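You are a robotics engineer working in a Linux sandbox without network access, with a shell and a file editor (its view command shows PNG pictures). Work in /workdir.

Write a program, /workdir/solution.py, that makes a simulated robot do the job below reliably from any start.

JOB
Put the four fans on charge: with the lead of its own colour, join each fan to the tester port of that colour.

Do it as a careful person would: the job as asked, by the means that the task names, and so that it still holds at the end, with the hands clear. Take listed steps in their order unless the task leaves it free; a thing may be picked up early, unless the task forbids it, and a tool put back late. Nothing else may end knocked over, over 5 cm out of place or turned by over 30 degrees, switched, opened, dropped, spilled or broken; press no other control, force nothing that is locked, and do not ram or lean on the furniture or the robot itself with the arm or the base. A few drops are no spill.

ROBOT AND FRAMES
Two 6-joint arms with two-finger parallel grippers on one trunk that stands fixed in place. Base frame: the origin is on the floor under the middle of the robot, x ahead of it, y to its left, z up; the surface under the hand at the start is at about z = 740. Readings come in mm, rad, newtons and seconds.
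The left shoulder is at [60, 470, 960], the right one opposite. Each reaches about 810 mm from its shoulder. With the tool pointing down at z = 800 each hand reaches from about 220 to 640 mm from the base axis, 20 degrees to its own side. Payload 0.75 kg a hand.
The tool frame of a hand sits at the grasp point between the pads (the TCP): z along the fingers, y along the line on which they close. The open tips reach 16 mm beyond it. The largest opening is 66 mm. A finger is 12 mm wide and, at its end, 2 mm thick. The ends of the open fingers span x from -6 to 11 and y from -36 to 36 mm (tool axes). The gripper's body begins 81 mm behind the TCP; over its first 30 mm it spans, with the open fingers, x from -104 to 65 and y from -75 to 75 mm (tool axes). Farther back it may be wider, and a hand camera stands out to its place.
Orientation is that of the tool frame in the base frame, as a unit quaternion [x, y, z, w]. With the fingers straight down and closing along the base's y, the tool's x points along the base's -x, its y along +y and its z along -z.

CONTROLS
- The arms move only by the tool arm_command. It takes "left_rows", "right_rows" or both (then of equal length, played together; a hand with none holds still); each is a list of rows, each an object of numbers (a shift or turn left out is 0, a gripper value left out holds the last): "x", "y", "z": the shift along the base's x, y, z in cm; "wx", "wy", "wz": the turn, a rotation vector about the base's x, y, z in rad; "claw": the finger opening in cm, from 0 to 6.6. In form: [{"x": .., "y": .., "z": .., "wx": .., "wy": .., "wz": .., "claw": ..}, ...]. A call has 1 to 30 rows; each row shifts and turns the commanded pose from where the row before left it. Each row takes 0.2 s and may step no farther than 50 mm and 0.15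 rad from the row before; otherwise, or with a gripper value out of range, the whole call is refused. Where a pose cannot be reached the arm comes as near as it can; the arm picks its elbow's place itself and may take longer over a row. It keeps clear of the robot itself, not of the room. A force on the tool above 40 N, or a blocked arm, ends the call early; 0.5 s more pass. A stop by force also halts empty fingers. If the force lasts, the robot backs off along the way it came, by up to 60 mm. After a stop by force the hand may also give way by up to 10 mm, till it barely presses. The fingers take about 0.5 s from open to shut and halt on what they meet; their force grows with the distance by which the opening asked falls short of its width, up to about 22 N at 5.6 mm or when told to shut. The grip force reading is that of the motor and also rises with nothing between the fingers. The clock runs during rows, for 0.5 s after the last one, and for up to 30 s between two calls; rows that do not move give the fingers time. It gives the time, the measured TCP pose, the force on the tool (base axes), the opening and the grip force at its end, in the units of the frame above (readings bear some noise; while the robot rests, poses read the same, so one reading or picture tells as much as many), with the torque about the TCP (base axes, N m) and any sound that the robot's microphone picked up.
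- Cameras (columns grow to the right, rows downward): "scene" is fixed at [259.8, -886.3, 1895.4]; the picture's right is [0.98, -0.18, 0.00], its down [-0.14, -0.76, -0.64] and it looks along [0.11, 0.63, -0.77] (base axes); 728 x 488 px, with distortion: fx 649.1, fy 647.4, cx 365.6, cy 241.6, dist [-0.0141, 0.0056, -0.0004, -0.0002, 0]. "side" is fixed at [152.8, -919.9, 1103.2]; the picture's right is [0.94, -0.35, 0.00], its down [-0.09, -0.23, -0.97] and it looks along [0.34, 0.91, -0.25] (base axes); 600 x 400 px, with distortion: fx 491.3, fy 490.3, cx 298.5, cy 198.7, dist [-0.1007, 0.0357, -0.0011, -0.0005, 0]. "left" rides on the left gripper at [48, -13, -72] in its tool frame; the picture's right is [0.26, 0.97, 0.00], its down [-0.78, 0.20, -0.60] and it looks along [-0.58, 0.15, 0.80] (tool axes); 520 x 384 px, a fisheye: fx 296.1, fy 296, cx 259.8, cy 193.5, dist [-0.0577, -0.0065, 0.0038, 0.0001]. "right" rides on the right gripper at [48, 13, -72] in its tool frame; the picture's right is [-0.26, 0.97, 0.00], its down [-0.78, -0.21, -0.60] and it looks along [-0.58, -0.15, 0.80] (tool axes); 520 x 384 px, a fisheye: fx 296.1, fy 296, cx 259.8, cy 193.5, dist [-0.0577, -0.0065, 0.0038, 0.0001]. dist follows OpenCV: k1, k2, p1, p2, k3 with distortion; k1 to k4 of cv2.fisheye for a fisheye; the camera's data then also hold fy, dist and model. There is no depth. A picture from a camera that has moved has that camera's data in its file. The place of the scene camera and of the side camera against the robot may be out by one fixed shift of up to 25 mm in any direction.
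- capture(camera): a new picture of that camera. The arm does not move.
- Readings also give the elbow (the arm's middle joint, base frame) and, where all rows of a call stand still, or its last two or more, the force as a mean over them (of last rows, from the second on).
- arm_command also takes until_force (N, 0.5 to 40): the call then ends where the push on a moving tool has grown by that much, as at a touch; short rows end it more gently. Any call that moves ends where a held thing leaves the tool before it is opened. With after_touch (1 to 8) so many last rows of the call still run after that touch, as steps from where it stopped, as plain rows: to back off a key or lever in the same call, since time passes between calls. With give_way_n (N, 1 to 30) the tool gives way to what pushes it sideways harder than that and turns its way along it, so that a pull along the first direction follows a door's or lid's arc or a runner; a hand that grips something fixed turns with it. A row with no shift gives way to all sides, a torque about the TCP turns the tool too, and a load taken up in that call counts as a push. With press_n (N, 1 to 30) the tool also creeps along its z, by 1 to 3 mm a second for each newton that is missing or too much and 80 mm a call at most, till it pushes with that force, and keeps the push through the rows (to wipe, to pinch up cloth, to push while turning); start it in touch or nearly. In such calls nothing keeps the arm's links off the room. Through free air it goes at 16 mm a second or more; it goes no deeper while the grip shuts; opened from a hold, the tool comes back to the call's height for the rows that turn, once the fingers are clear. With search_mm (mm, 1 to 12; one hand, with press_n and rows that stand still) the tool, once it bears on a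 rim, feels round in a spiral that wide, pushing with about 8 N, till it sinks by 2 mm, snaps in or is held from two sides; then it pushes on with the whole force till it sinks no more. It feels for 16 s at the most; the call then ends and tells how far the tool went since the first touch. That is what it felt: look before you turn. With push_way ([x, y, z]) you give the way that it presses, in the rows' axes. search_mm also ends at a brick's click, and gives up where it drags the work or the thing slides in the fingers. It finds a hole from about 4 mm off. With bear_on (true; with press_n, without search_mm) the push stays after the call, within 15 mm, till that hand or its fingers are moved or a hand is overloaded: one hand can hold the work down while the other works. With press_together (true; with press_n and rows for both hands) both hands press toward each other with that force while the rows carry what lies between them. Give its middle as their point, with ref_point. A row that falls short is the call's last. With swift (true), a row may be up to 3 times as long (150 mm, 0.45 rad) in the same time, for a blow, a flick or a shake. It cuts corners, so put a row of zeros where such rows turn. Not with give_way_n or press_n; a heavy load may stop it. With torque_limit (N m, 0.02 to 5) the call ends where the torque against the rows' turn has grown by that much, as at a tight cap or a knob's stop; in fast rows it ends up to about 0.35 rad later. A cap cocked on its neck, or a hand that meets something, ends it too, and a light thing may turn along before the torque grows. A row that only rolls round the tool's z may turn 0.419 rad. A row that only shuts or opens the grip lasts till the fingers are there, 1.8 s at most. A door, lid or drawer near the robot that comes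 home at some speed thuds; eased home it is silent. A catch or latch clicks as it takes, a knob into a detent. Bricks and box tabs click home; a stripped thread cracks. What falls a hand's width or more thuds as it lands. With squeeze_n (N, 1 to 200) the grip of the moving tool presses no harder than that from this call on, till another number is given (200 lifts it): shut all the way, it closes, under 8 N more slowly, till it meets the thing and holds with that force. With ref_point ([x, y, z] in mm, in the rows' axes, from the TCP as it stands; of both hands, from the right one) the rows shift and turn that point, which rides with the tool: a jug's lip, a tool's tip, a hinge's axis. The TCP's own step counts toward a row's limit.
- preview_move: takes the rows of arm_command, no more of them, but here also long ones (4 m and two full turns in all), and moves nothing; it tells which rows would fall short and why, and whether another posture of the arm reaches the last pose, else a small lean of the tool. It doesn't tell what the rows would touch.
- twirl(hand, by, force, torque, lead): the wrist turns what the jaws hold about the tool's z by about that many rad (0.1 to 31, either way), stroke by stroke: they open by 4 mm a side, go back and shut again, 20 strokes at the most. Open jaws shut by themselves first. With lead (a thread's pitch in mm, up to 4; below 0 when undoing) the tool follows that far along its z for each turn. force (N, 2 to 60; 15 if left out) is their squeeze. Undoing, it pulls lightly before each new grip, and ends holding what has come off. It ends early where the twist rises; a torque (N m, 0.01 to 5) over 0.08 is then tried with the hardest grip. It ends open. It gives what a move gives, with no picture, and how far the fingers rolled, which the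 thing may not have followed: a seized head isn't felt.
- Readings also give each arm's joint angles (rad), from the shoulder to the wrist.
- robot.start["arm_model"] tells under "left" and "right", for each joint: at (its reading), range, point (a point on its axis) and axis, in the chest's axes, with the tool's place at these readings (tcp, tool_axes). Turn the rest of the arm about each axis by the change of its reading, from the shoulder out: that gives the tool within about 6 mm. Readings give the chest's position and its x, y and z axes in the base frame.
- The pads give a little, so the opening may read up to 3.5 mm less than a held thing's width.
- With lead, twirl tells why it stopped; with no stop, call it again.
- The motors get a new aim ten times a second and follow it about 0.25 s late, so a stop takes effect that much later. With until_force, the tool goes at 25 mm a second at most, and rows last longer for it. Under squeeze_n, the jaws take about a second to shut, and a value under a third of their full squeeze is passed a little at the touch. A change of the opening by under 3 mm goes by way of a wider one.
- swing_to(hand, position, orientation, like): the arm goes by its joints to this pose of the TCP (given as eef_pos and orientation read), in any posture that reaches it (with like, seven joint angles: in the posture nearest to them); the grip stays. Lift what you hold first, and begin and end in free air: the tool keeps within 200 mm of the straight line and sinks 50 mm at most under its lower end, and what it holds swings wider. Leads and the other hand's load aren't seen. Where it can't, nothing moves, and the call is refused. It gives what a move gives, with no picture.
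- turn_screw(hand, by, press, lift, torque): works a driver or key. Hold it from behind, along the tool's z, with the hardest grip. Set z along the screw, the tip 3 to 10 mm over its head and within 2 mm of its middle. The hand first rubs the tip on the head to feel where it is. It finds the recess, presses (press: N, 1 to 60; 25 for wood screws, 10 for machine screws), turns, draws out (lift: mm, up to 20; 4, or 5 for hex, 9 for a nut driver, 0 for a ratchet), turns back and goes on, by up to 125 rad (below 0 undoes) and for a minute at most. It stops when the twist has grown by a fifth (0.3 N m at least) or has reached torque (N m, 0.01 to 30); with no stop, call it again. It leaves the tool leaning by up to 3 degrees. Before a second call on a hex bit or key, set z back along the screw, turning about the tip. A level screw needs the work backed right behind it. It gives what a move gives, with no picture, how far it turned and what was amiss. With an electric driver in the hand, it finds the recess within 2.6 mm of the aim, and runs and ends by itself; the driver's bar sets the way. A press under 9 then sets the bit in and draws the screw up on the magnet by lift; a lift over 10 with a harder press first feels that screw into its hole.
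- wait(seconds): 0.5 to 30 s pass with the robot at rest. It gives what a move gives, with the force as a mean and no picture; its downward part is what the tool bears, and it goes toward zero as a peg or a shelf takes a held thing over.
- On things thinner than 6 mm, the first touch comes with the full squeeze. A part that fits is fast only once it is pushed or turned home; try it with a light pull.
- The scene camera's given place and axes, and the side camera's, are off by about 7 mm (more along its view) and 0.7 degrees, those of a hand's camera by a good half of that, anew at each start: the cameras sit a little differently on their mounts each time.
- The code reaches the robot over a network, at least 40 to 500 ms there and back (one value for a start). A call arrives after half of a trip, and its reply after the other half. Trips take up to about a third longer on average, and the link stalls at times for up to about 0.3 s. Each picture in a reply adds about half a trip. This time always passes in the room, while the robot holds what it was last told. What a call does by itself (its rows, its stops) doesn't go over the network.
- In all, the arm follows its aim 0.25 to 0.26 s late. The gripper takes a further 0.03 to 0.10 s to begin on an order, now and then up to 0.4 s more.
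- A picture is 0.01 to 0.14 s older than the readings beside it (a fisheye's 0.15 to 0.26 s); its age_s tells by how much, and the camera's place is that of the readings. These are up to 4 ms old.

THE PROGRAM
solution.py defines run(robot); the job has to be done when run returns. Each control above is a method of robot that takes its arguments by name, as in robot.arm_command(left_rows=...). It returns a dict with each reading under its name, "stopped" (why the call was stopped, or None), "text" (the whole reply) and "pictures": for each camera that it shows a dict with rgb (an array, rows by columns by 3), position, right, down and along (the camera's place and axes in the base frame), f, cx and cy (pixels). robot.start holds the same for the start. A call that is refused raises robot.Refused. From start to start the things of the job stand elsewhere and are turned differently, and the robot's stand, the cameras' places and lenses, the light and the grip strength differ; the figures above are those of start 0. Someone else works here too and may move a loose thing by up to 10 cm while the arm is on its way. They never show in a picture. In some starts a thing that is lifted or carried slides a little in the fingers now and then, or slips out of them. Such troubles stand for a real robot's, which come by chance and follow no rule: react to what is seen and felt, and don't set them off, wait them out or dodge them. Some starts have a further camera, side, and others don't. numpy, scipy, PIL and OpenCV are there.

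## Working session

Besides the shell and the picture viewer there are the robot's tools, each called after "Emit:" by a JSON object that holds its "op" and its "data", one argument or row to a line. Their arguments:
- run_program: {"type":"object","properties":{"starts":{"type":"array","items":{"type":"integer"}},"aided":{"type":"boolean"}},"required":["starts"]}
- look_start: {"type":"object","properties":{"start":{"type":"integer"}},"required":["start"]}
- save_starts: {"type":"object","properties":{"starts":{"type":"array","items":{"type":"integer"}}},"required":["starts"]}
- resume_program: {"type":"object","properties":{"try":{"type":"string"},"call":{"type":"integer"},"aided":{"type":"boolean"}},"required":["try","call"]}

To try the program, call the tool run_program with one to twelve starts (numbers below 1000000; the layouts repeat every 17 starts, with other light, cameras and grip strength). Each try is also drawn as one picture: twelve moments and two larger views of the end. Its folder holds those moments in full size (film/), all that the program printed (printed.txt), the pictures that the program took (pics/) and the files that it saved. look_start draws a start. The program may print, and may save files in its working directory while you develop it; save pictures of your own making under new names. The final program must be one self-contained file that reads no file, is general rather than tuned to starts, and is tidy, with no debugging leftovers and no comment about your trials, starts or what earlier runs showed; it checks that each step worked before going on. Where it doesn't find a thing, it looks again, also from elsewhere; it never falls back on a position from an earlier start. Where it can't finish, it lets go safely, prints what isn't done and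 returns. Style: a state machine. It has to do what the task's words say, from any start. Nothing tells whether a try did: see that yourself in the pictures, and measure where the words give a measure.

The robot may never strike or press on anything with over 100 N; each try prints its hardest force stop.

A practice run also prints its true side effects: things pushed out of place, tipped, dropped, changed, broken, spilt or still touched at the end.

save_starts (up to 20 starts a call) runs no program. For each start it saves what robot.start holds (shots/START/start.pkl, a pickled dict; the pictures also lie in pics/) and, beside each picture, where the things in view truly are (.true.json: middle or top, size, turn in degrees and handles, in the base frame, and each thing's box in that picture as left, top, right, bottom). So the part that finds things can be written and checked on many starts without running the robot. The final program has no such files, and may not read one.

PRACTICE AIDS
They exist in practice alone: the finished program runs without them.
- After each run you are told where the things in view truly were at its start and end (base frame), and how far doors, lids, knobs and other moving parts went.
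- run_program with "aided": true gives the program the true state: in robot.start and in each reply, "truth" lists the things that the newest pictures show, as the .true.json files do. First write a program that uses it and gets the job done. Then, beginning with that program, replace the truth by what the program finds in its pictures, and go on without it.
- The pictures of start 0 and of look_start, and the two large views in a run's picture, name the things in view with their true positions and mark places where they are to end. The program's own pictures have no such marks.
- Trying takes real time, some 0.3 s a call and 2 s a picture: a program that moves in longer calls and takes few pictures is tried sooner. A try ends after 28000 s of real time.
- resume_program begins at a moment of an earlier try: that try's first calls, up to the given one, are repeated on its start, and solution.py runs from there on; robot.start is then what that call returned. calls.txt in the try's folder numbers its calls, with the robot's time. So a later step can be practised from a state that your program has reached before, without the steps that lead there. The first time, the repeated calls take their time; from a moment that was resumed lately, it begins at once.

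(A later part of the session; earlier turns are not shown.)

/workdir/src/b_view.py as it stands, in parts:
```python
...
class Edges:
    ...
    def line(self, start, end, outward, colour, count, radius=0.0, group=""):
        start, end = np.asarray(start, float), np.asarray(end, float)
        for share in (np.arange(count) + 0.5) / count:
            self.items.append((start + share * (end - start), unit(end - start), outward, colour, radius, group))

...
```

Emit:
{"op": "run_program", "data": {
  "starts": [51,52,53,54,55,56,58,60]
}}

```text
start 51: the program ran to its end; ended at 1380 s after 658 calls; force stops 0; side effects: none; picture: runs/028_start51/film.png
truly, at the start (base frame, mm): purple lead middle [317.0, 387.0, 742.0]; purple wide plug middle [434.0, 418.0, 744.0], turned -86.0 degrees; purple narrow plug middle [436.0, 370.0, 744.0], turned -86.0 degrees; green lead middle [428.0, 239.0, 742.0]; green wide plug middle [514.0, 325.0, 744.0], turned -56.0 degrees; green narrow plug middle [540.0, 285.0, 744.0], turned -56.0 degrees; yellow lead middle [291.0, -244.0, 742.0]; yellow wide plug middle [370.0, -151.0, 744.0], turned -52.0 degrees; yellow narrow plug middle [399.0, -190.0, 744.0], turned -52.0 degrees; blue lead middle [512.0, -359.0, 742.0]; blue wide plug middle [629.0, -393.0, 744.0], turned -118.0 degrees; blue narrow plug middle [606.0, -435.0, 744.0], turned -118.0 degrees; hand fan middle [555.0, -159.0, 898.0], turned -90.0 degrees; hand fan middle [555.0, 159.0, 898.0], turned -90.0 degrees; hand fan middle [555.0, -53.0, 898.0], turned -90.0 degrees; hand fan middle [555.0, 53.0, 898.0], turned -90.0 degrees
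truly, at the end (base frame, mm): purple lead middle [430.0, 137.0, 787.0]; purple wide plug middle [447.0, 44.0, 771.0], turned -96.0 degrees; purple narrow plug middle [510.0, 156.0, 871.0], turned -83.0 degrees; green lead middle [391.0, 260.0, 763.0]; green wide plug middle [447.0, 125.0, 771.0], turned -90.0 degrees; green narrow plug middle [269.0, 368.0, 748.0], turned -134.0 degrees; yellow lead middle [395.0, -70.0, 785.0]; yellow wide plug middle [447.0, -125.0, 771.0], turned -91.0 degrees; yellow narrow plug middle [511.0, -53.0, 871.0], turned -91.0 degrees; blue lead middle [386.0, -136.0, 789.0]; blue wide plug middle [448.0, -42.0, 771.0], turned -90.0 degrees; blue narrow plug middle [511.0, -159.0, 872.0], turned -91.0 degrees; hand fan middle [555.0, -159.0, 898.0], turned -90.0 degrees; hand fan middle [555.0, 159.0, 898.0], turned -90.0 degrees
seated 7 t=1379 sb=16.0

start 52: the program ran to its end; ended at 593 s after 366 calls; force stops 0; side effects: none; picture: runs/028_start52/film.png
truly, at the start (base frame, mm): purple lead middle [278.0, 438.0, 742.0]; purple wide plug middle [398.0, 459.0, 744.0], turned -92.0 degrees; purple narrow plug middle [395.0, 411.0, 744.0], turned -92.0 degrees; green lead middle [601.0, 107.0, 743.0]; green wide plug middle [608.0, 231.0, 744.0], turned -47.0 degrees; green narrow plug middle [632.0, 193.0, 744.0], turned -52.0 degrees; yellow lead middle [266.0, -92.0, 741.0]; yellow wide plug middle [387.0, -107.0, 744.0], turned -109.0 degrees; yellow narrow plug middle [370.0, -152.0, 744.0], turned -109.0 degrees; blue lead middle [455.0, -390.0, 742.0]; blue wide plug middle [551.0, -314.0, 744.0], turned -63.0 degrees; blue narrow plug middle [571.0, -357.0, 744.0], turned -63.0 degrees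; hand fan middle [555.0, -109.0, 898.0], turned -90.0 degrees; hand fan middle [555.0, -3.0, 898.0], turned -90.0 degrees; hand fan middle [555.0, 103.0, 898.0], turned -90.0 degrees; hand fan middle [555.0, 209.0, 898.0], turned -90.0 degrees
truly, at the end (base frame, mm): purple lead middle [402.0, 185.0, 789.0]; purple wide plug middle [448.0, 92.0, 771.0], turned -90.0 degrees; purple narrow plug middle [509.0, 209.0, 868.0], turned -90.0 degrees; green lead middle [474.0, 204.0, 834.0]; green wide plug middle [446.0, 175.0, 770.0], turned 91.0 degrees; green narrow plug middle [511.0, 104.0, 870.0], turned 88.0 degrees; yellow lead middle [392.0, -19.0, 789.0]; yellow wide plug middle [448.0, -75.0, 771.0], turned -90.0 degrees; yellow narrow plug middle [511.0, -3.0, 871.0], turned -91.0 degrees; blue lead middle [381.0, -82.0, 790.0]; blue wide plug middle [448.0, 8.0, 771.0], turned -90.0 degrees; blue narrow plug middle [510.0, -109.0, 870.0], turned -91.0 degrees; hand fan middle [555.0, 209.0, 898.0], turned -90.0 degrees; hand fan middle [555.0, 103.0, 898.0], turned -90.0 degrees; hand fan middle [555.0, -109.0, 898.0], turned -90.0 degrees
seated 8 t=593 sb=2.5

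start 53: the program ran to its end; ended at 487 s after 263 calls; force stops 0; side effects: none; picture: runs/028_start53/film.png
truly, at the start (base frame, mm): purple lead middle [334.0, 394.0, 742.0]; purple wide plug middle [415.0, 485.0, 744.0], turned -53.0 degrees; purple narrow plug middle [443.0, 446.0, 744.0], turned -53.0 degrees; green lead middle [535.0, 348.0, 742.0]; green wide plug middle [634.0, 294.0, 744.0], turned -115.0 degrees; green narrow plug middle [612.0, 251.0, 744.0], turned -115.0 degrees; yellow lead middle [315.0, -213.0, 742.0]; yellow wide plug middle [424.0, -159.0, 744.0], turned -75.0 degrees; yellow narrow plug middle [435.0, -206.0, 744.0], turned -75.0 degrees; blue lead middle [477.0, -435.0, 742.0]; blue wide plug middle [554.0, -341.0, 744.0], turned -51.0 degrees; hand fan middle [555.0, -109.0, 898.0], turned -90.0 degrees; hand fan middle [555.0, -3.0, 898.0], turned -90.0 degrees; hand fan middle [555.0, 209.0, 898.0], turned -90.0 degrees; hand fan middle [555.0, 103.0, 898.0], turned -90.0 degrees
truly, at the end (base frame, mm): purple lead middle [391.0, 191.0, 797.0]; purple wide plug middle [447.0, 92.0, 771.0], turned -90.0 degrees; purple narrow plug middle [511.0, 209.0, 870.0], turned 90.0 degrees; green lead middle [398.0, 106.0, 797.0]; green wide plug middle [448.0, 175.0, 771.0], turned -90.0 degrees; green narrow plug middle [512.0, 103.0, 871.0], turned 90.0 degrees; yellow lead middle [380.0, -10.0, 808.0]; yellow wide plug middle [448.0, -75.0, 771.0], turned -90.0 degrees; yellow narrow plug middle [511.0, -3.0, 871.0], turned -89.0 degrees; blue lead middle [385.0, -88.0, 791.0]; blue wide plug middle [448.0, 8.0, 771.0], turned -90.0 degrees; blue narrow plug middle [511.0, -109.0, 871.0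], turned -91.0 degrees; hand fan middle [555.0, 209.0, 898.0], turned -90.0 degrees; hand fan middle [555.0, -109.0, 898.0], turned -90.0 degrees; hand fan middle [555.0, 103.0, 898.0], turned -90.0 degrees
seated 8 t=487 sb=0.0

start 54: the program ran to its end; ended at 821 s after 454 calls; force stops 2, the hardest at 43 N; side effects: none; picture: runs/028_start54/film.png
truly, at the start (base frame, mm): purple lead middle [402.0, 535.0, 742.0]; purple wide plug middle [516.0, 491.0, 744.0], turned -122.0 degrees; purple narrow plug middle [489.0, 451.0, 744.0], turned -122.0 degrees; green lead middle [565.0, 321.0, 743.0]; green wide plug middle [631.0, 259.0, 744.0], turned -114.0 degrees; green narrow plug middle [611.0, 216.0, 744.0], turned -114.0 degrees; yellow lead middle [382.0, -181.0, 742.0]; yellow wide plug middle [502.0, -198.0, 744.0], turned -103.0 degrees; yellow narrow plug middle [493.0, -212.0, 744.0], turned -102.0 degrees; blue lead middle [454.0, -292.0, 742.0]; blue wide plug middle [564.0, -344.0, 744.0], turned -125.0 degrees; blue narrow plug middle [535.0, -381.0, 744.0], turned -128.0 degrees; hand fan middle [555.0, 209.0, 898.0], turned -90.0 degrees; hand fan middle [555.0, -109.0, 898.0], turned -90.0 degrees; hand fan middle [555.0, -3.0, 898.0], turned -90.0 degrees; hand fan middle [555.0, 103.0, 898.0], turned -90.0 degrees
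truly, at the end (base frame, mm): purple lead middle [396.0, 190.0, 781.0]; purple wide plug middle [447.0, 92.0, 771.0], turned -90.0 degrees; purple narrow plug middle [511.0, 209.0, 870.0], turned 90.0 degrees; green lead middle [338.0, 205.0, 750.0]; green wide plug middle [446.0, 175.0, 771.0], turned 89.0 degrees; green narrow plug middle [290.0, 339.0, 746.0], turned 177.0 degrees; yellow lead middle [385.0, -14.0, 807.0]; yellow wide plug middle [447.0, -75.0, 771.0], turned -90.0 degrees; yellow narrow plug middle [510.0, -10.0, 871.0], turned -69.0 degrees; blue lead middle [385.0, -79.0, 787.0]; blue wide plug middle [447.0, 8.0, 771.0], turned -90.0 degrees; blue narrow plug middle [512.0, -109.0, 871.0], turned -90.0 degrees; hand fan middle [555.0, 209.0, 898.0], turned -90.0 degrees; hand fan middle [555.0, -109.0, 898.0], turned -90.0 degrees; hand fan middle [555.0, 103.0, 898.0], turned -90.0 degrees
seated 7 t=821 sb=15.5

start 55: the program ran to its end; ended at 514 s after 307 calls; force stops 0; side effects: none; picture: runs/028_start55/film.png
truly, at the start (base frame, mm): purple lead middle [488.0, 443.0, 742.0]; purple wide plug middle [605.0, 474.0, 744.0], turned -86.0 degrees; purple narrow plug middle [607.0, 426.0, 744.0], turned -86.0 degrees; green lead middle [497.0, 329.0, 742.0]; green wide plug middle [612.0, 371.0, 744.0], turned -82.0 degrees; green narrow plug middle [618.0, 323.0, 744.0], turned -82.0 degrees; yellow lead middle [323.0, -176.0, 742.0]; yellow wide plug middle [438.0, -215.0, 744.0], turned -120.0 degrees; yellow narrow plug middle [413.0, -256.0, 744.0], turned -120.0 degrees; blue lead middle [373.0, -395.0, 742.0]; blue wide plug middle [470.0, -321.0, 744.0], turned -64.0 degrees; blue narrow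 plug middle [490.0, -365.0, 744.0], turned -64.0 degrees; hand fan middle [555.0, -109.0, 898.0], turned -90.0 degrees; hand fan middle [555.0, -3.0, 898.0], turned -90.0 degrees; hand fan middle [555.0, 209.0, 898.0], turned -90.0 degrees; hand fan middle [555.0, 103.0, 898.0], turned -90.0 degrees
truly, at the end (base frame, mm): purple lead middle [411.0, 204.0, 806.0]; purple wide plug middle [446.0, 95.0, 771.0], turned -101.0 degrees; purple narrow plug middle [511.0, 209.0, 871.0], turned 90.0 degrees; green lead middle [425.0, 150.0, 785.0]; green wide plug middle [447.0, 175.0, 771.0], turned -90.0 degrees; green narrow plug middle [511.0, 102.0, 871.0], turned -88.0 degrees; yellow lead middle [380.0, -8.0, 808.0]; yellow wide plug middle [447.0, -75.0, 771.0], turned -90.0 degrees; yellow narrow plug middle [512.0, -3.0, 870.0], turned -90.0 degrees; blue lead middle [384.0, -86.0, 793.0]; blue wide plug middle [447.0, 8.0, 771.0], turned -90.0 degrees; blue narrow plug middle [511.0, -109.0, 871.0], turned -90.0 degrees; hand fan middle [555.0, 209.0, 898.0], turned -90.0 degrees; hand fan middle [556.0, 103.0, 898.0], turned -89.0 degrees; hand fan middle [555.0, -109.0, 898.0], turned -90.0 degrees
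seated 8 t=514 sb=1.5

start 56: the program ran to its end; ended at 478 s after 290 calls; force stops 0; side effects: none; picture: runs/028_start56/film.png
truly, at the start (base frame, mm): purple lead middle [292.0, 326.0, 742.0]; purple wide plug middle [413.0, 336.0, 744.0], turned -96.0 degrees; purple narrow plug middle [406.0, 288.0, 744.0], turned -96.0 degrees; green lead middle [282.0, 140.0, 742.0]; green wide plug middle [400.0, 170.0, 744.0], turned -87.0 degrees; green narrow plug middle [401.0, 122.0, 744.0], turned -87.0 degrees; yellow lead middle [498.0, -244.0, 743.0]; yellow wide plug middle [621.0, -225.0, 744.0], turned -116.0 degrees; yellow narrow plug middle [599.0, -268.0, 744.0], turned -116.0 degrees; blue lead middle [436.0, -422.0, 742.0]; blue wide plug middle [537.0, -354.0, 744.0], turned -67.0 degrees; blue narrow plug middle [554.0, -398.0, 744.0], turned -67.0 degrees; hand fan middle [555.0, 159.0, 898.0], turned -90.0 degrees; hand fan middle [555.0, 53.0, 898.0], turned -90.0 degrees; hand fan middle [555.0, -159.0, 898.0], turned -90.0 degrees; hand fan middle [555.0, -53.0, 898.0], turned -90.0 degrees
truly, at the end (base frame, mm): purple lead middle [401.0, 135.0, 796.0]; purple wide plug middle [447.0, 42.0, 771.0], turned -90.0 degrees; purple narrow plug middle [511.0, 159.0, 870.0], turned -90.0 degrees; green lead middle [325.0, 98.0, 749.0]; green wide plug middle [447.0, 125.0, 771.0], turned -90.0 degrees; green narrow plug middle [429.0, 118.0, 744.0], turned -64.0 degrees; yellow lead middle [387.0, -109.0, 835.0]; yellow wide plug middle [447.0, -125.0, 771.0], turned -90.0 degrees; yellow narrow plug middle [512.0, -53.0, 871.0], turned -90.0 degrees; blue lead middle [381.0, -125.0, 786.0]; blue wide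 plug middle [447.0, -42.0, 770.0], turned -90.0 degrees; blue narrow plug middle [511.0, -159.0, 870.0], turned -90.0 degrees; hand fan middle [555.0, 159.0, 898.0], turned -90.0 degrees; hand fan middle [555.0, -159.0, 898.0], turned -90.0 degrees
seated 7 t=478 sb=14.0

start 58: the program ran to its end; ended at 824 s after 416 calls; force stops 0; side effects: none; picture: runs/028_start58/film.png
truly, at the start (base frame, mm): purple lead middle [338.0, 607.0, 742.0]; purple wide plug middle [450.0, 560.0, 744.0], turned -124.0 degrees; purple narrow plug middle [422.0, 521.0, 744.0], turned -124.0 degrees; green lead middle [419.0, 478.0, 742.0]; green wide plug middle [540.0, 504.0, 744.0], turned -94.0 degrees; green narrow plug middle [535.0, 456.0, 744.0], turned -94.0 degrees; yellow lead middle [279.0, -175.0, 743.0]; yellow wide plug middle [371.0, -95.0, 744.0], turned -60.0 degrees; yellow narrow plug middle [394.0, -137.0, 745.0], turned -60.0 degrees; blue lead middle [417.0, -150.0, 742.0]; blue wide plug middle [538.0, -137.0, 744.0], turned -95.0 degrees; blue narrow plug middle [533.0, -185.0, 744.0], turned -95.0 degrees; hand fan middle [505.0, 309.0, 898.0], turned -90.0 degrees; hand fan middle [505.0, -9.0, 898.0], turned -90.0 degrees; hand fan middle [505.0, 97.0, 898.0], turned -90.0 degrees; hand fan middle [505.0, 203.0, 898.0], turned -90.0 degrees
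truly, at the end (base frame, mm): purple lead middle [365.0, 286.0, 783.0]; purple wide plug middle [397.0, 192.0, 770.0], turned -91.0 degrees; purple narrow plug middle [461.0, 309.0, 870.0], turned -90.0 degrees; green lead middle [374.0, 255.0, 787.0]; green wide plug middle [398.0, 275.0, 771.0], turned -90.0 degrees; green narrow plug middle [461.0, 203.0, 871.0], turned -89.0 degrees; yellow lead middle [334.0, 96.0, 814.0]; yellow wide plug middle [397.0, 25.0, 771.0], turned -90.0 degrees; yellow narrow plug middle [462.0, 97.0, 871.0], turned -90.0 degrees; blue lead middle [376.0, 65.0, 796.0]; blue wide plug middle [397.0, 108.0, 771.0], turned 91.0 degrees; blue narrow plug middle [461.0, -9.0, 871.0], turned -90.0 degrees; hand fan middle [505.0, 309.0, 898.0], turned -90.0 degrees; hand fan middle [505.0, 203.0, 898.0], turned -90.0 degrees; hand fan middle [505.0, 97.0, 898.0], turned -90.0 degrees
seated 8 t=824 sb=9.0

start 60: the program ran to its end; ended at 1442 s after 748 calls; force stops 2, the hardest at 45 N; side effects: none; picture: runs/028_start60/film.png
truly, at the start (base frame, mm): purple lead middle [450.0, 517.0, 742.0]; purple wide plug middle [571.0, 512.0, 744.0], turned -104.0 degrees; purple narrow plug middle [559.0, 465.0, 744.0], turned -104.0 degrees; green lead middle [288.0, 271.0, 742.0]; green wide plug middle [410.0, 274.0, 744.0], turned -100.0 degrees; green narrow plug middle [400.0, 227.0, 744.0], turned -100.0 degrees; yellow lead middle [359.0, -206.0, 742.0]; yellow wide plug middle [467.0, -151.0, 744.0], turned -74.0 degrees; yellow narrow plug middle [479.0, -197.0, 744.0], turned -74.0 degrees; blue lead middle [305.0, -386.0, 742.0]; blue wide plug middle [385.0, -296.0, 744.0], turned -53.0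 degrees; blue narrow plug middle [413.0, -335.0, 744.0], turned -53.0 degrees; hand fan middle [555.0, -59.0, 898.0], turned -90.0 degrees; hand fan middle [555.0, 47.0, 898.0], turned -90.0 degrees; hand fan middle [555.0, 259.0, 898.0], turned -90.0 degrees; hand fan middle [555.0, 153.0, 898.0], turned -90.0 degrees
truly, at the end (base frame, mm): purple lead middle [393.0, 243.0, 792.0]; purple wide plug middle [447.0, 143.0, 770.0], turned -91.0 degrees; purple narrow plug middle [511.0, 259.0, 870.0], turned 89.0 degrees; green lead middle [346.0, 265.0, 746.0]; green wide plug middle [447.0, 225.0, 770.0], turned -89.0 degrees; green narrow plug middle [439.0, 230.0, 744.0], turned -85.0 degrees; yellow lead middle [315.0, 4.0, 747.0]; yellow wide plug middle [447.0, -24.0, 771.0], turned -94.0 degrees; yellow narrow plug middle [335.0, -123.0, 744.0], turned -156.0 degrees; blue lead middle [393.0, -40.0, 782.0]; blue wide plug middle [447.0, 58.0, 771.0], turned -90.0 degrees; blue narrow plug middle [512.0, -59.0, 871.0], turned -90.0 degrees; hand fan middle [555.0, 259.0, 898.0], turned -90.0 degrees; hand fan middle [555.0, 153.0, 898.0], turned -90.0 degrees; hand fan middle [555.0, -59.0, 898.0], turned -90.0 degrees
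seated 6 t=1442 sb=32.5
```

```bash
cd /workdir && cat > dev/brief.sh <<'E'
#!/bin/bash
# brief.sh run-pattern : compact log
for d in /workdir/runs/$1*; do echo "#### $(basename $d)"; python3 - "$d/out.txt" ${2:-0} ${3:-99999} <<'P'
import re,sys
lo,hi=int(sys.argv[2]),int(sys.argv[3]);call=0;line=''
def num(s): return [round(float(x)) for x in re.findall(r'-?\d+\.?\d*(?:e[-+]\d+)?',s)]
def out(s):
    global line
    if lo<=call<=hi: line+=s
for l in open(sys.argv[1]):
    m=re.match(r"== (\w+) call (\d+) t=\d+ (\(.*?\)|None) sb ([\d.]+)(.*)",l)
    if m:
        st,call,key,sb,r=m.groups();call=int(call);key=''.join(w[0] for w in re.findall(r'\w+',key))
        if st=='find': out('\n%d %s(%s)'%(call,key,sb))
        elif st in('approach',):
            n=num(r);out(' A%d[%s %d,%d,%d y%d%s]'%(call,r[1:3],*n[:4],' p%d r%d'%(n[4],n[5]) if max(map(abs,n[4:6]))>12 else '') if len(n)>5 else ' A')
        elif st in('pick','free'):
            n=num(r);w=r.split();out(' %s%d[%d,%d,%d y%d%s %s %s %s]'%(st,call,*n[:4],' p%d r%d'%(n[4],n[5]) if max(map(abs,n[4:6]))>12 else '',w[-5],w[-3][:3],w[-2][0]))
        elif st in('inspect','finish','relocate'): out(' %s%d'%(st,call))
        continue
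    l=l.strip()
    if l.startswith('straddle None'): out(' NOSTRADDLE')
    elif l.startswith('straddle blind'): out(' blind')
    elif l.startswith('grasp'): w=l.split();out(' g%s%s'%('' if w[1]=='True' else 'FAIL',w[3]))
    elif l.startswith('held') and 'False' in l: n=num(l);out(' BADHOLD%d[%d,%d p%d]'%(n[0],n[1],n[3],n[5]))
    elif l.startswith('push_home'): out(' IN' if 'True' in l else ' MISS')
    elif l.startswith('handy'): n=num(l);out(' handy%s[%s]'%(' tilt' if not l.startswith('handy 0.0') else '','%d,%d y%d'%(n[1],n[2],n[4]) if len(n)>4 else None))
    elif l.startswith('!call'):
        if 'heard snap' not in l: out(' !%d:%s'%(num(l)[0],'STOP' if 'stopped None' not in l else 'reach' if 'reach' in l else l.split('heard ')[1].strip()))
    elif l.startswith('go') : out(' go%s%s'%('FAIL' if 'False' in l else 'miss',num(l)[:3] if 'False' in l else num(l)[3:6]))
    elif l.startswith('drag'): out(' drag%s%s'%('' if 'True' in l else 'FAIL',num(l)[2:4]))
    elif l.startswith('draw_out'): out(' draw_out'+('' if 'True' in l else 'FAIL'))
    elif l.startswith('shows'): out(' shows:'+''.join(w[0] for w in re.findall(r"'(\w+)'",l))+l.split()[-1][0])
    elif l.startswith('track') and 'False' in l: out(' NOTRACK')
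    elif l.startswith('look '): out('.')
    elif l.startswith(('END','Traceback','Not done','File')) or 'Error' in l: line+='\n'+l[:200]
print(line.strip())
P
done
E
dev/brief.sh 028_start51; dev/brief.sh 028_start56
```

```text
#### 028_start51
.....
41 gw(0.0) A41[gw 51,326,4 y34]. pick44[54,326,3 y33 s1.00 del l] g15.0 IN
67 pw(0.0) A67[pw -27,419,4 y3]. pick69[-26,419,3 y4 s1.00 del l] g15.3 IN
92 yw(0.0) A92[yw -92,-152,5 y38]. pick95[-90,-150,3 y38 s1.00 del r] g15.0 IN
118 bw(0.0) A118[bw 166,-394,4 y-28]. pick120[168,-394,3 y-27 s0.89 del r] g14.8 IN.....
155 yn(0.0) A155[yn -60,-188,3 y22]. pick157[-58,-187,3 y20 s1.00 del r] g11.6 MISS MISS IN
207 bn(0.0) A207[bn 6,-281,3 y-36]. pick209[-5,-274,3 y-38 s0.94 del r] g11.9 IN
233 pn(0.0) A233[pn -78,249,5 y66]. pick236[-77,249,3 y66 s1.00 del l] g11.7 IN
259 gn(0.0) A259[gn 6,249,4 y76]. shows:gnN.
263 gn(0.5) A263[gn 6,249,4 y75]. shows:gnN.
267 gn(1.0) A267[gn 7,249,3 y76]. shows:gnN.
271 gn(1.5) A271[gn 7,249,3 y76]. shows:gnN.
275 gn(2.0) A275[gn 6,249,4 y76]. shows:gnN.
279 gn(2.5) A279[gn 6,248,3 y75]. shows:gnN.
283 gn(3.0) A283[gn 6,249,4 y75]. pick285[6,247,5 y74 s0.47 rel l] g12.0 relocate292 handy[-54,302 y68].
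300 gn(3.5) A300[gn -53,273,4 y92]. pick302[-53,272,4 y93 s1.00 del l] g12.0 !310:STOP goFAIL[-14, 53, 126].
314 gn(4.0) A314[gn -62,237,3 y102]. A317[gn -62,238,5 y102]. pick319[-63,233,8 y101 s0.85 del l] g11.8 MISS BADHOLD340[14,8 p9] relocate340 handy[-126,287 y74].
348 gn(6.0) A348[gn -132,252,7 y72 p2 r100]. pick350[-133,247,16 y72 p10 r90 s0.76 rel l] blind g7.5 relocate357 handy tilt[-7,478 y-112].
365 gn(6.5) A365[gn 22,478,7 y136 p4 r91]. pick367[22,477,9 y137 p-2 r91 s0.80 rel l] g7.4 relocate374 handy tilt[-52,474 y-90].
382 gn(7.0) A382[gn -56,475,6 y101 p0 r92]. pick384[-56,474,9 y100 p1 r91 s0.80 rel l] g7.5 relocate391 handy tilt[-8,475 y-112] gomiss[8, 3, 6].
399 gn(7.5) A399[gn -19,466,6 y84 p2 r94]. pick401[-18,465,8 y84 p-2 r92 s0.80 rel l] g7.4 relocate408 handy tilt[46,472 y-112].
416 gn(8.0) A416[gn 40,475,7 y81 p1 r96]. pick418[40,474,9 y81 p1 r92 s0.76 rel l] g7.5 relocate425 handy tilt[-33,475 y-112].
433 gn(8.5) A433[gn -45,468,6 y82 p1 r94]. pick435[-44,467,9 y83 p-2 r93 s0.80 rel l] g7.3 relocate442 handy tilt[21,471 y-112].
450 gn(9.0) A450[gn 12,474,11 y82 p-3 r67]. pick452[13,474,9 y81 p-2 r93 s0.80 rel l] g7.3 relocate459 handy tilt[-59,473 y-112].
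467 gn(9.5) A467[gn -69,469,6 y86 p1 r95]. pick469[-69,468,9 y86 p0 r93 s0.80 rel l] g7.7 relocate476 handy tilt[-152,473 y-90].
484 gn(10.0) A484[gn -157,476,6 y102 p0 r95]. pick486[-156,474,10 y103 p0 r92 s0.80 rel l] g7.5 relocate493 handy tilt[-83,473 y-90] gomiss[7, 6, 4].
505 gn(10.5) A505[gn -76,485,5 y166]. A508[gn -73,482,10 y161 p16 r-2]. pick510[-78,484,6 y162 s1.00 rel l] g11.7 relocate523 handy[-155,476 y90].
531 gn(11.5) A531[gn -157,480,5 y160]. pick533[-160,480,6 y160 s0.74 del l] gFAIL14.2 inspect541 shows:gwF shows:pwT shows:gwF shows:gwF shows:ywT shows:bwT
550 gw(1.0)...... A563[gn -156,480,3 y157]. pick566[-157,479,6 y157 p4 r35 s0.80 rel l] gFAIL14.0
574 gw(2.0)... A581[gw -5,116,4 y-31]. free583[-8,136,4 y-23 s0.46 fre l] !584:pop drag[-102, 144] inspect587 shows:pwT shows:ywT shows:bwT
592 gw(2.5)... A599[gw -9,148,4 y-52] gomiss[9, 0, 2]. A601[gw -156,484,11 y168 p12 r46]. shows:gwT pick604[-156,484,11 y168 p12 r46 s0.56 rel l] blind g7.3 draw_out relocate613 handy tilt[-153,398 y-168]
619 gw(3.5)... A625[gw -89,564,6 y-140]. pick628[-88,562,5 y-140 s1.00 del l] g15.0 IN inspect652 shows:pwT shows:gwT shows:ywT shows:bwT finish657
Not done: the narrow plug of the green lead is not in its socket.
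END seated 7 calls 658 t 1379.4 {('green', 'narrow'): 12.5, ('green', 'wide'): 3.5}
#### 028_start56
......
41 gw(0.0) A41[gw -62,172,6 y3]. pick44[-61,170,4 y3 s1.00 del l] g14.9 IN
67 pw(0.0) A67[pw -47,338,4 y-7]. pick69[-47,336,4 y-6 s1.00 del l] g14.7 IN
92 yw(0.0) A92[yw 161,-224,2 y-26]. pick95[159,-226,3 y-26 s0.97 rel r] blind g15.1 relocate102 handy[144,-349 y-31]
108 yw(0.5). A110[yw 144,-351,3 y-32]. pick112[144,-352,5 y-32 s1.00 del r] g15.2 IN
147 bw(0.0) A147[bw 74,-354,5 y22]. pick149[76,-353,3 y23 s0.97 del r] g14.9 BADHOLD159[-6,4 p0] relocate159 handy[-12,-404 y31]
166 bw(1.5). A168[bw -12,-403,6 y20]. pick170[-10,-402,5 y20 s0.97 del r] g15.0 IN...
202 gn(0.0) A202[gn -29,119,4 y26].
205 gn(3.0) A205[gn -30,119,4 y27].
207 bn(0.0) A207[bn -59,-315,4 y-37]. pick210[-58,-315,4 y-37 s1.00 del r] g11.9 IN
232 yn(0.0) A232[yn -12,-294,3 y-52]. pick234[-15,-292,3 y-51 s1.00 del r] g11.8 IN
257 pn(0.0) A257[pn -65,240,5 y62]. pick260[-65,240,4 y62 s1.00 del l] g11.9 IN
282 gn(6.0) A282[gn -30,119,4 y27].
284 gn(9.0) A284[gn -31,119,4 y27] inspect284 shows:gwT shows:pwT shows:ywT shows:bwT finish289
Not done: the narrow plug of the green lead is not in its socket.
END seated 7 calls 290 t 478.1 {('yellow', 'wide'): 0.5, ('blue', 'wide'): 1.5, ('green', 'narrow'): 12}
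```

```bash
cd /workdir && dev/brief.sh 028_start54; dev/brief.sh 028_start60
```

```text
#### 028_start54
.....
39 gw(0.0) A39[gw 172,206,4 y-24]. pick41[171,207,4 y-23 s1.00 rel l] g14.7 draw_out relocate50 handy[119,300 y-8]
56 gw(0.5)... A62[gw 122,321,4 y-42]. pick64[124,320,4 y-41 s1.00 del l] g14.8 draw_out IN
89 pw(0.0). A91[pw 55,441,4 y-32]. pick93[57,439,4 y-33 s1.00 del l] g14.8 IN
117 yw(0.0) A117[yw 40,-250,4 y-12]. shows:ywN
120 yw(0.5). A122[yw 40,-250,4 y-12]. shows:ywN
124 yw(1.0). A126[yw 40,-249,4 y-11]. free128[38,-250,4 y-12 s0.44 fre r] drag[38, -335]
132 yw(1.5). A134[yw 39,-257,3 y-15]. pick136[40,-256,2 y-16 s0.94 rel r] g14.9 relocate143 handy[-55,-224 y14]
149 yw(2.0). A151[yw -51,-225,3 y12]. pick153[-50,-224,4 y12 s1.00 del r] g15.2 IN
182 bw(0.0) A182[bw 102,-395,4 y-35]. pick184[102,-395,4 y-35 s0.89 del r] g14.9 IN.....
218 bn(0.0) A218[bn 9,-330,5 y-37]. pick221[10,-329,3 y-37 s1.00 del r] g11.9 IN.
247 yn(0.0) A247[yn -74,-253,7 y-40 p-14 r73]. A250[yn -74,-253,3 y-37]. pick252[-73,-253,3 y-37 s1.00 del r] g12.0 IN
282 pn(0.0) A282[pn -21,331,4 y49]. pick285[-20,332,4 y48 s1.00 del l] g12.0 IN
308 gn(0.0) A308[gn -90,311,4 y109]. A310[gn -88,268,6 y136]. A312[gn -88,266,12 y133 p26 r-3]. pick314[-92,271,6 y134 s0.85 rel l] NOSTRADDLE.
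336 gn(2.0) A336[gn -89,271,5 y138]. A338[gn -89,269,9 y135 p19 r-2]. pick340[-92,271,6 y134 s0.96 rel l] g11.9 relocate359 handy[-155,299 y90].
367 gn(3.0) A367[gn -172,301,5 y74]. A369[gn -172,301,6 y74 p1 r42]. pick371[-172,299,9 y75 s0.84 rel l] gFAIL14.1.
381 gn(4.5) A381[gn -169,299,3 y76]. free383[-170,296,10 y76 s0.82 fre l] !386:STOP dragFAIL[-163, 291].
389 gn(6.5) A389[gn -182,294,5 y83]. pick391[-181,291,10 y83 s0.74 del l] gFAIL14.0.
401 gn(7.5) A401[gn -177,297,3 y91]. pick403[-177,294,9 y91 s0.79 del l] gFAIL14.1.
419 gn(8.5) A419[gn -176,294,3 y88]. free421[-177,291,10 y88 s0.76 fre l] !423:STOP dragFAIL[-177, 285].
426 gn(10.5) A426[gn -174,293,4 y88]. pick428[-175,289,10 y88 s0.76 del l] gFAIL13.6.
438 gn(11.5) A438[gn -173,292,5 y88]. pick440[-173,288,9 y88 s0.79 del l] gFAIL13.9 inspect448 shows:gwT shows:pwT shows:ywT shows:bwT finish453
Not done: the narrow plug of the green lead is not in its socket.
END seated 7 calls 454 t 820.8 {('green', 'wide'): 0.5, ('yellow', 'wide'): 2.0, ('yellow', 'narrow'): 0.5, ('green', 'narrow'): 12.5}
#### 028_start60
goFAIL[-100, -60, 150]......
41 gw(0.0) A41[gw -49,176,4 y-10]. pick43[-51,174,4 y-10 s1.00 del l] g14.9 IN
66 pw(0.0) A66[pw 109,411,5 y-14]. pick68[110,411,5 y-14 s0.94 del l] g15.0 IN
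92 yw(0.0) A92[yw 19,-300,4 y15]. A95[yw 8,-248,4 y16]. pick97[8,-250,4 y16 s1.00 del r] g14.9 IN
119 bw(0.0) A119[bw -77,-399,4 y36]. pick121[-76,-394,5 y37 s0.94 rel r] g14.8 relocate128 handy[-130,-75 y45]
134 bw(0.5). A137[bw -130,-75,4 y63]. pick139[-129,-75,4 y63 s1.00 del l] g14.9 IN..
168 gn(0.0) A168[gn -50,121,4 y14]. pick170[-52,119,4 y14 s1.00 del l] gFAIL4.6..
188 gn(1.0) A188[gn -21,122,4 y1]. pick190[-20,122,4 y0 s0.70 del l] !191:STOP NOSTRADDLE !192:pop inspect193 shows:gwF shows:pwT shows:gwF shows:gwF shows:ywT shows:bwT
202 gw(1.0)..... A213[gn -20,116,4 y-1]. free215[-20,116,4 y0 s0.63 fre l] !217:STOP dragFAIL[-28, 111]
218 gw(3.0).. A222[gn -20,110,4 y3]. pick224[-20,110,4 y2 s0.59 rel l] blind gFAIL0.0
232 gw(4.0). A234[gw -20,160,4 y37]. A236[gw -27,159,8 y-148]. A239[gw -21,161,6 y29]. free242[-18,161,4 y33 s0.67 fre l] drag[-100, 201]
246 gw(5.5). A248[gw -71,188,5 y64]. pick250[-70,188,5 y63 s0.83 del l] g15.2 IN.
275 gn(2.0) A275[gn -22,131,4 y5].
277 gn(5.0) A277[gn -23,132,4 y5].
279 bn(0.0) A279[bn -89,-339,4 y-61]. pick282[-90,-340,3 y-62 s0.94 del r] g11.7 IN
305 yn(0.0) A305[yn 20,-292,3 y-16]. pick307[17,-292,2 y-16 s0.96 rel r] g11.7 relocate314 handy[-80,-200 y-45].
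322 yn(0.5) A322[yn -80,-199,3 y-40]. pick324[-82,-200,9 y-43 s1.00 rel r] g12.1 relocate331 handy[-130,-225 y-68].
339 yn(1.0) A339[yn -127,-223,7 y-67 p-5 r77]. pick341[-128,-226,1 y-68 s0.73 rel r] g11.8 relocate348 handy[-130,-224 y-68].
356 yn(1.5) A356[yn -129,-220,11 y-66 p0 r-55]. pick358[-129,-222,2 y-66 s1.00 rel r] g11.8 relocate365 handy[-130,-224 y-68].
373 yn(2.0) A373[yn -128,-221,7 y-68 p-6 r79]. pick375[-128,-223,2 y-68 s0.68 rel r] g11.7 relocate382 handy[-130,-225 y-68].
390 yn(2.5) A390[yn -127,-222,7 y-68 p-4 r78]. pick392[-128,-224,2 y-68 s0.66 rel r] g11.6 relocate399 handy[-130,-224 y-68].
407 yn(3.0) A407[yn -127,-221,7 y-67 p-6 r78]. pick409[-128,-222,4 y-67 s0.77 rel r] g11.6 relocate416 handy[-130,-225 y-68].
424 yn(3.5) A424[yn -126,-222,7 y-67 p-6 r78]. pick426[-127,-223,4 y-67 s0.74 rel r] g11.7 relocate433 handy[-130,-225 y-68].
441 yn(4.0) A441[yn -127,-222,7 y-68 p-5 r77]. pick443[-128,-224,2 y-68 s0.70 rel r] g11.7 relocate450 handy[-130,-224 y-68].
458 yn(4.5) A458[yn -126,-221,7 y-66 p-3 r79]. pick460[-127,-223,2 y-67 s0.68 rel r] g11.9 relocate467 handy[-130,-225 y-68].
475 yn(5.0) A475[yn -128,-222,7 y-67 p-3 r78]. pick477[-128,-223,4 y-67 s0.80 rel r] g11.7 relocate484 handy[-130,-224 y-68].
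492 yn(5.5) A492[yn -127,-222,7 y-67 p-4 r78]. pick494[-128,-224,2 y-68 s0.71 rel r] g11.8 relocate501 handy[-131,-223 y-68].
509 pn(0.0) A509[pn 12,287,5 y36]. pick512[10,285,3 y36 s0.91 del l] g11.9 IN
534 yn(6.0) A534[yn -128,-220,7 y-67 p-3 r78]. pick537[-129,-222,2 y-67 s0.97 rel r] g11.9 relocate544 handy[-129,-228 y-68].
552 yn(6.5) A552[yn -128,-223,11 y-66 p-2 r-55]. pick554[-128,-225,2 y-67 s1.00 rel r] g11.9 relocate561 handy[-130,-225 y-68].
569 yn(7.0) A569[yn -127,-221,7 y-67 p-5 r78]. pick571[-128,-223,3 y-66 s0.71 rel r] g11.6 relocate578 handy[-130,-224 y-68].
586 yn(7.5) A586[yn -127,-221,7 y-67 p-5 r78]. pick588[-128,-223,2 y-67 s0.73 rel r] g11.5 relocate595 handy[-130,-224 y-68].
603 yn(8.0) A603[yn -127,-221,7 y-67 p-5 r78]. pick605[-128,-223,3 y-67 s0.77 rel r] g11.9 relocate612 handy[-130,-224 y-68].
620 yn(8.5) A620[yn -127,-221,7 y-67 p-6 r78]. pick622[-128,-223,2 y-67 s0.68 rel r] g12.1 relocate629 handy[-130,-224 y-68].
637 yn(9.0) A637[yn -127,-222,3 y-65]. pick639[-128,-224,2 y-66 s0.97 rel r] g11.7 relocate646 handy[-130,-225 y-68].
654 yn(9.5) A654[yn -127,-223,7 y-67 p-4 r77]. pick656[-127,-226,0 y-67 s0.78 rel r] g11.6 relocate663 handy[-130,-224 y-68].
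671 yn(10.0) A671[yn -128,-220,7 y-67 p-4 r78]. pick673[-128,-222,2 y-68 s0.73 rel r] g11.7 relocate680 handy[-130,-224 y-68].
688 yn(10.5) A688[yn -127,-221,7 y-67 p-3 r77]. pick690[-128,-224,1 y-67 s0.79 rel r] g11.9 relocate697 handy[-130,-225 y-68].
705 yn(11.0) A705[yn -127,-222,7 y-67 p-5 r78]. pick707[-128,-222,4 y-66 s0.74 rel r] g12.2 relocate714 handy[-129,-226 y-68].
722 yn(11.5) A722[yn -126,-222,7 y-67 p-5 r78]. pick724[-127,-224,4 y-66 s0.77 rel r] g11.7 relocate731 handy[-130,-225 y-68]
737 gn(8.0) A737[gn -26,132,4 y171]..
742 gn(11.0) A742[gn -21,130,4 y5] inspect742 shows:pwT shows:gwT shows:ywT shows:bwT finish747
Not done: the narrow plug of the yellow lead is not in its socket.
Not done: the narrow plug of the green lead is not in its socket.
END seated 6 calls 748 t 1441.9 {('yellow', 'wide'): 0.5, ('blue', 'wide'): 0.5, ('green', 'narrow'): 14, ('green', 'wide'): 5.5, ('yellow', 'narrow'): 12.0}
```

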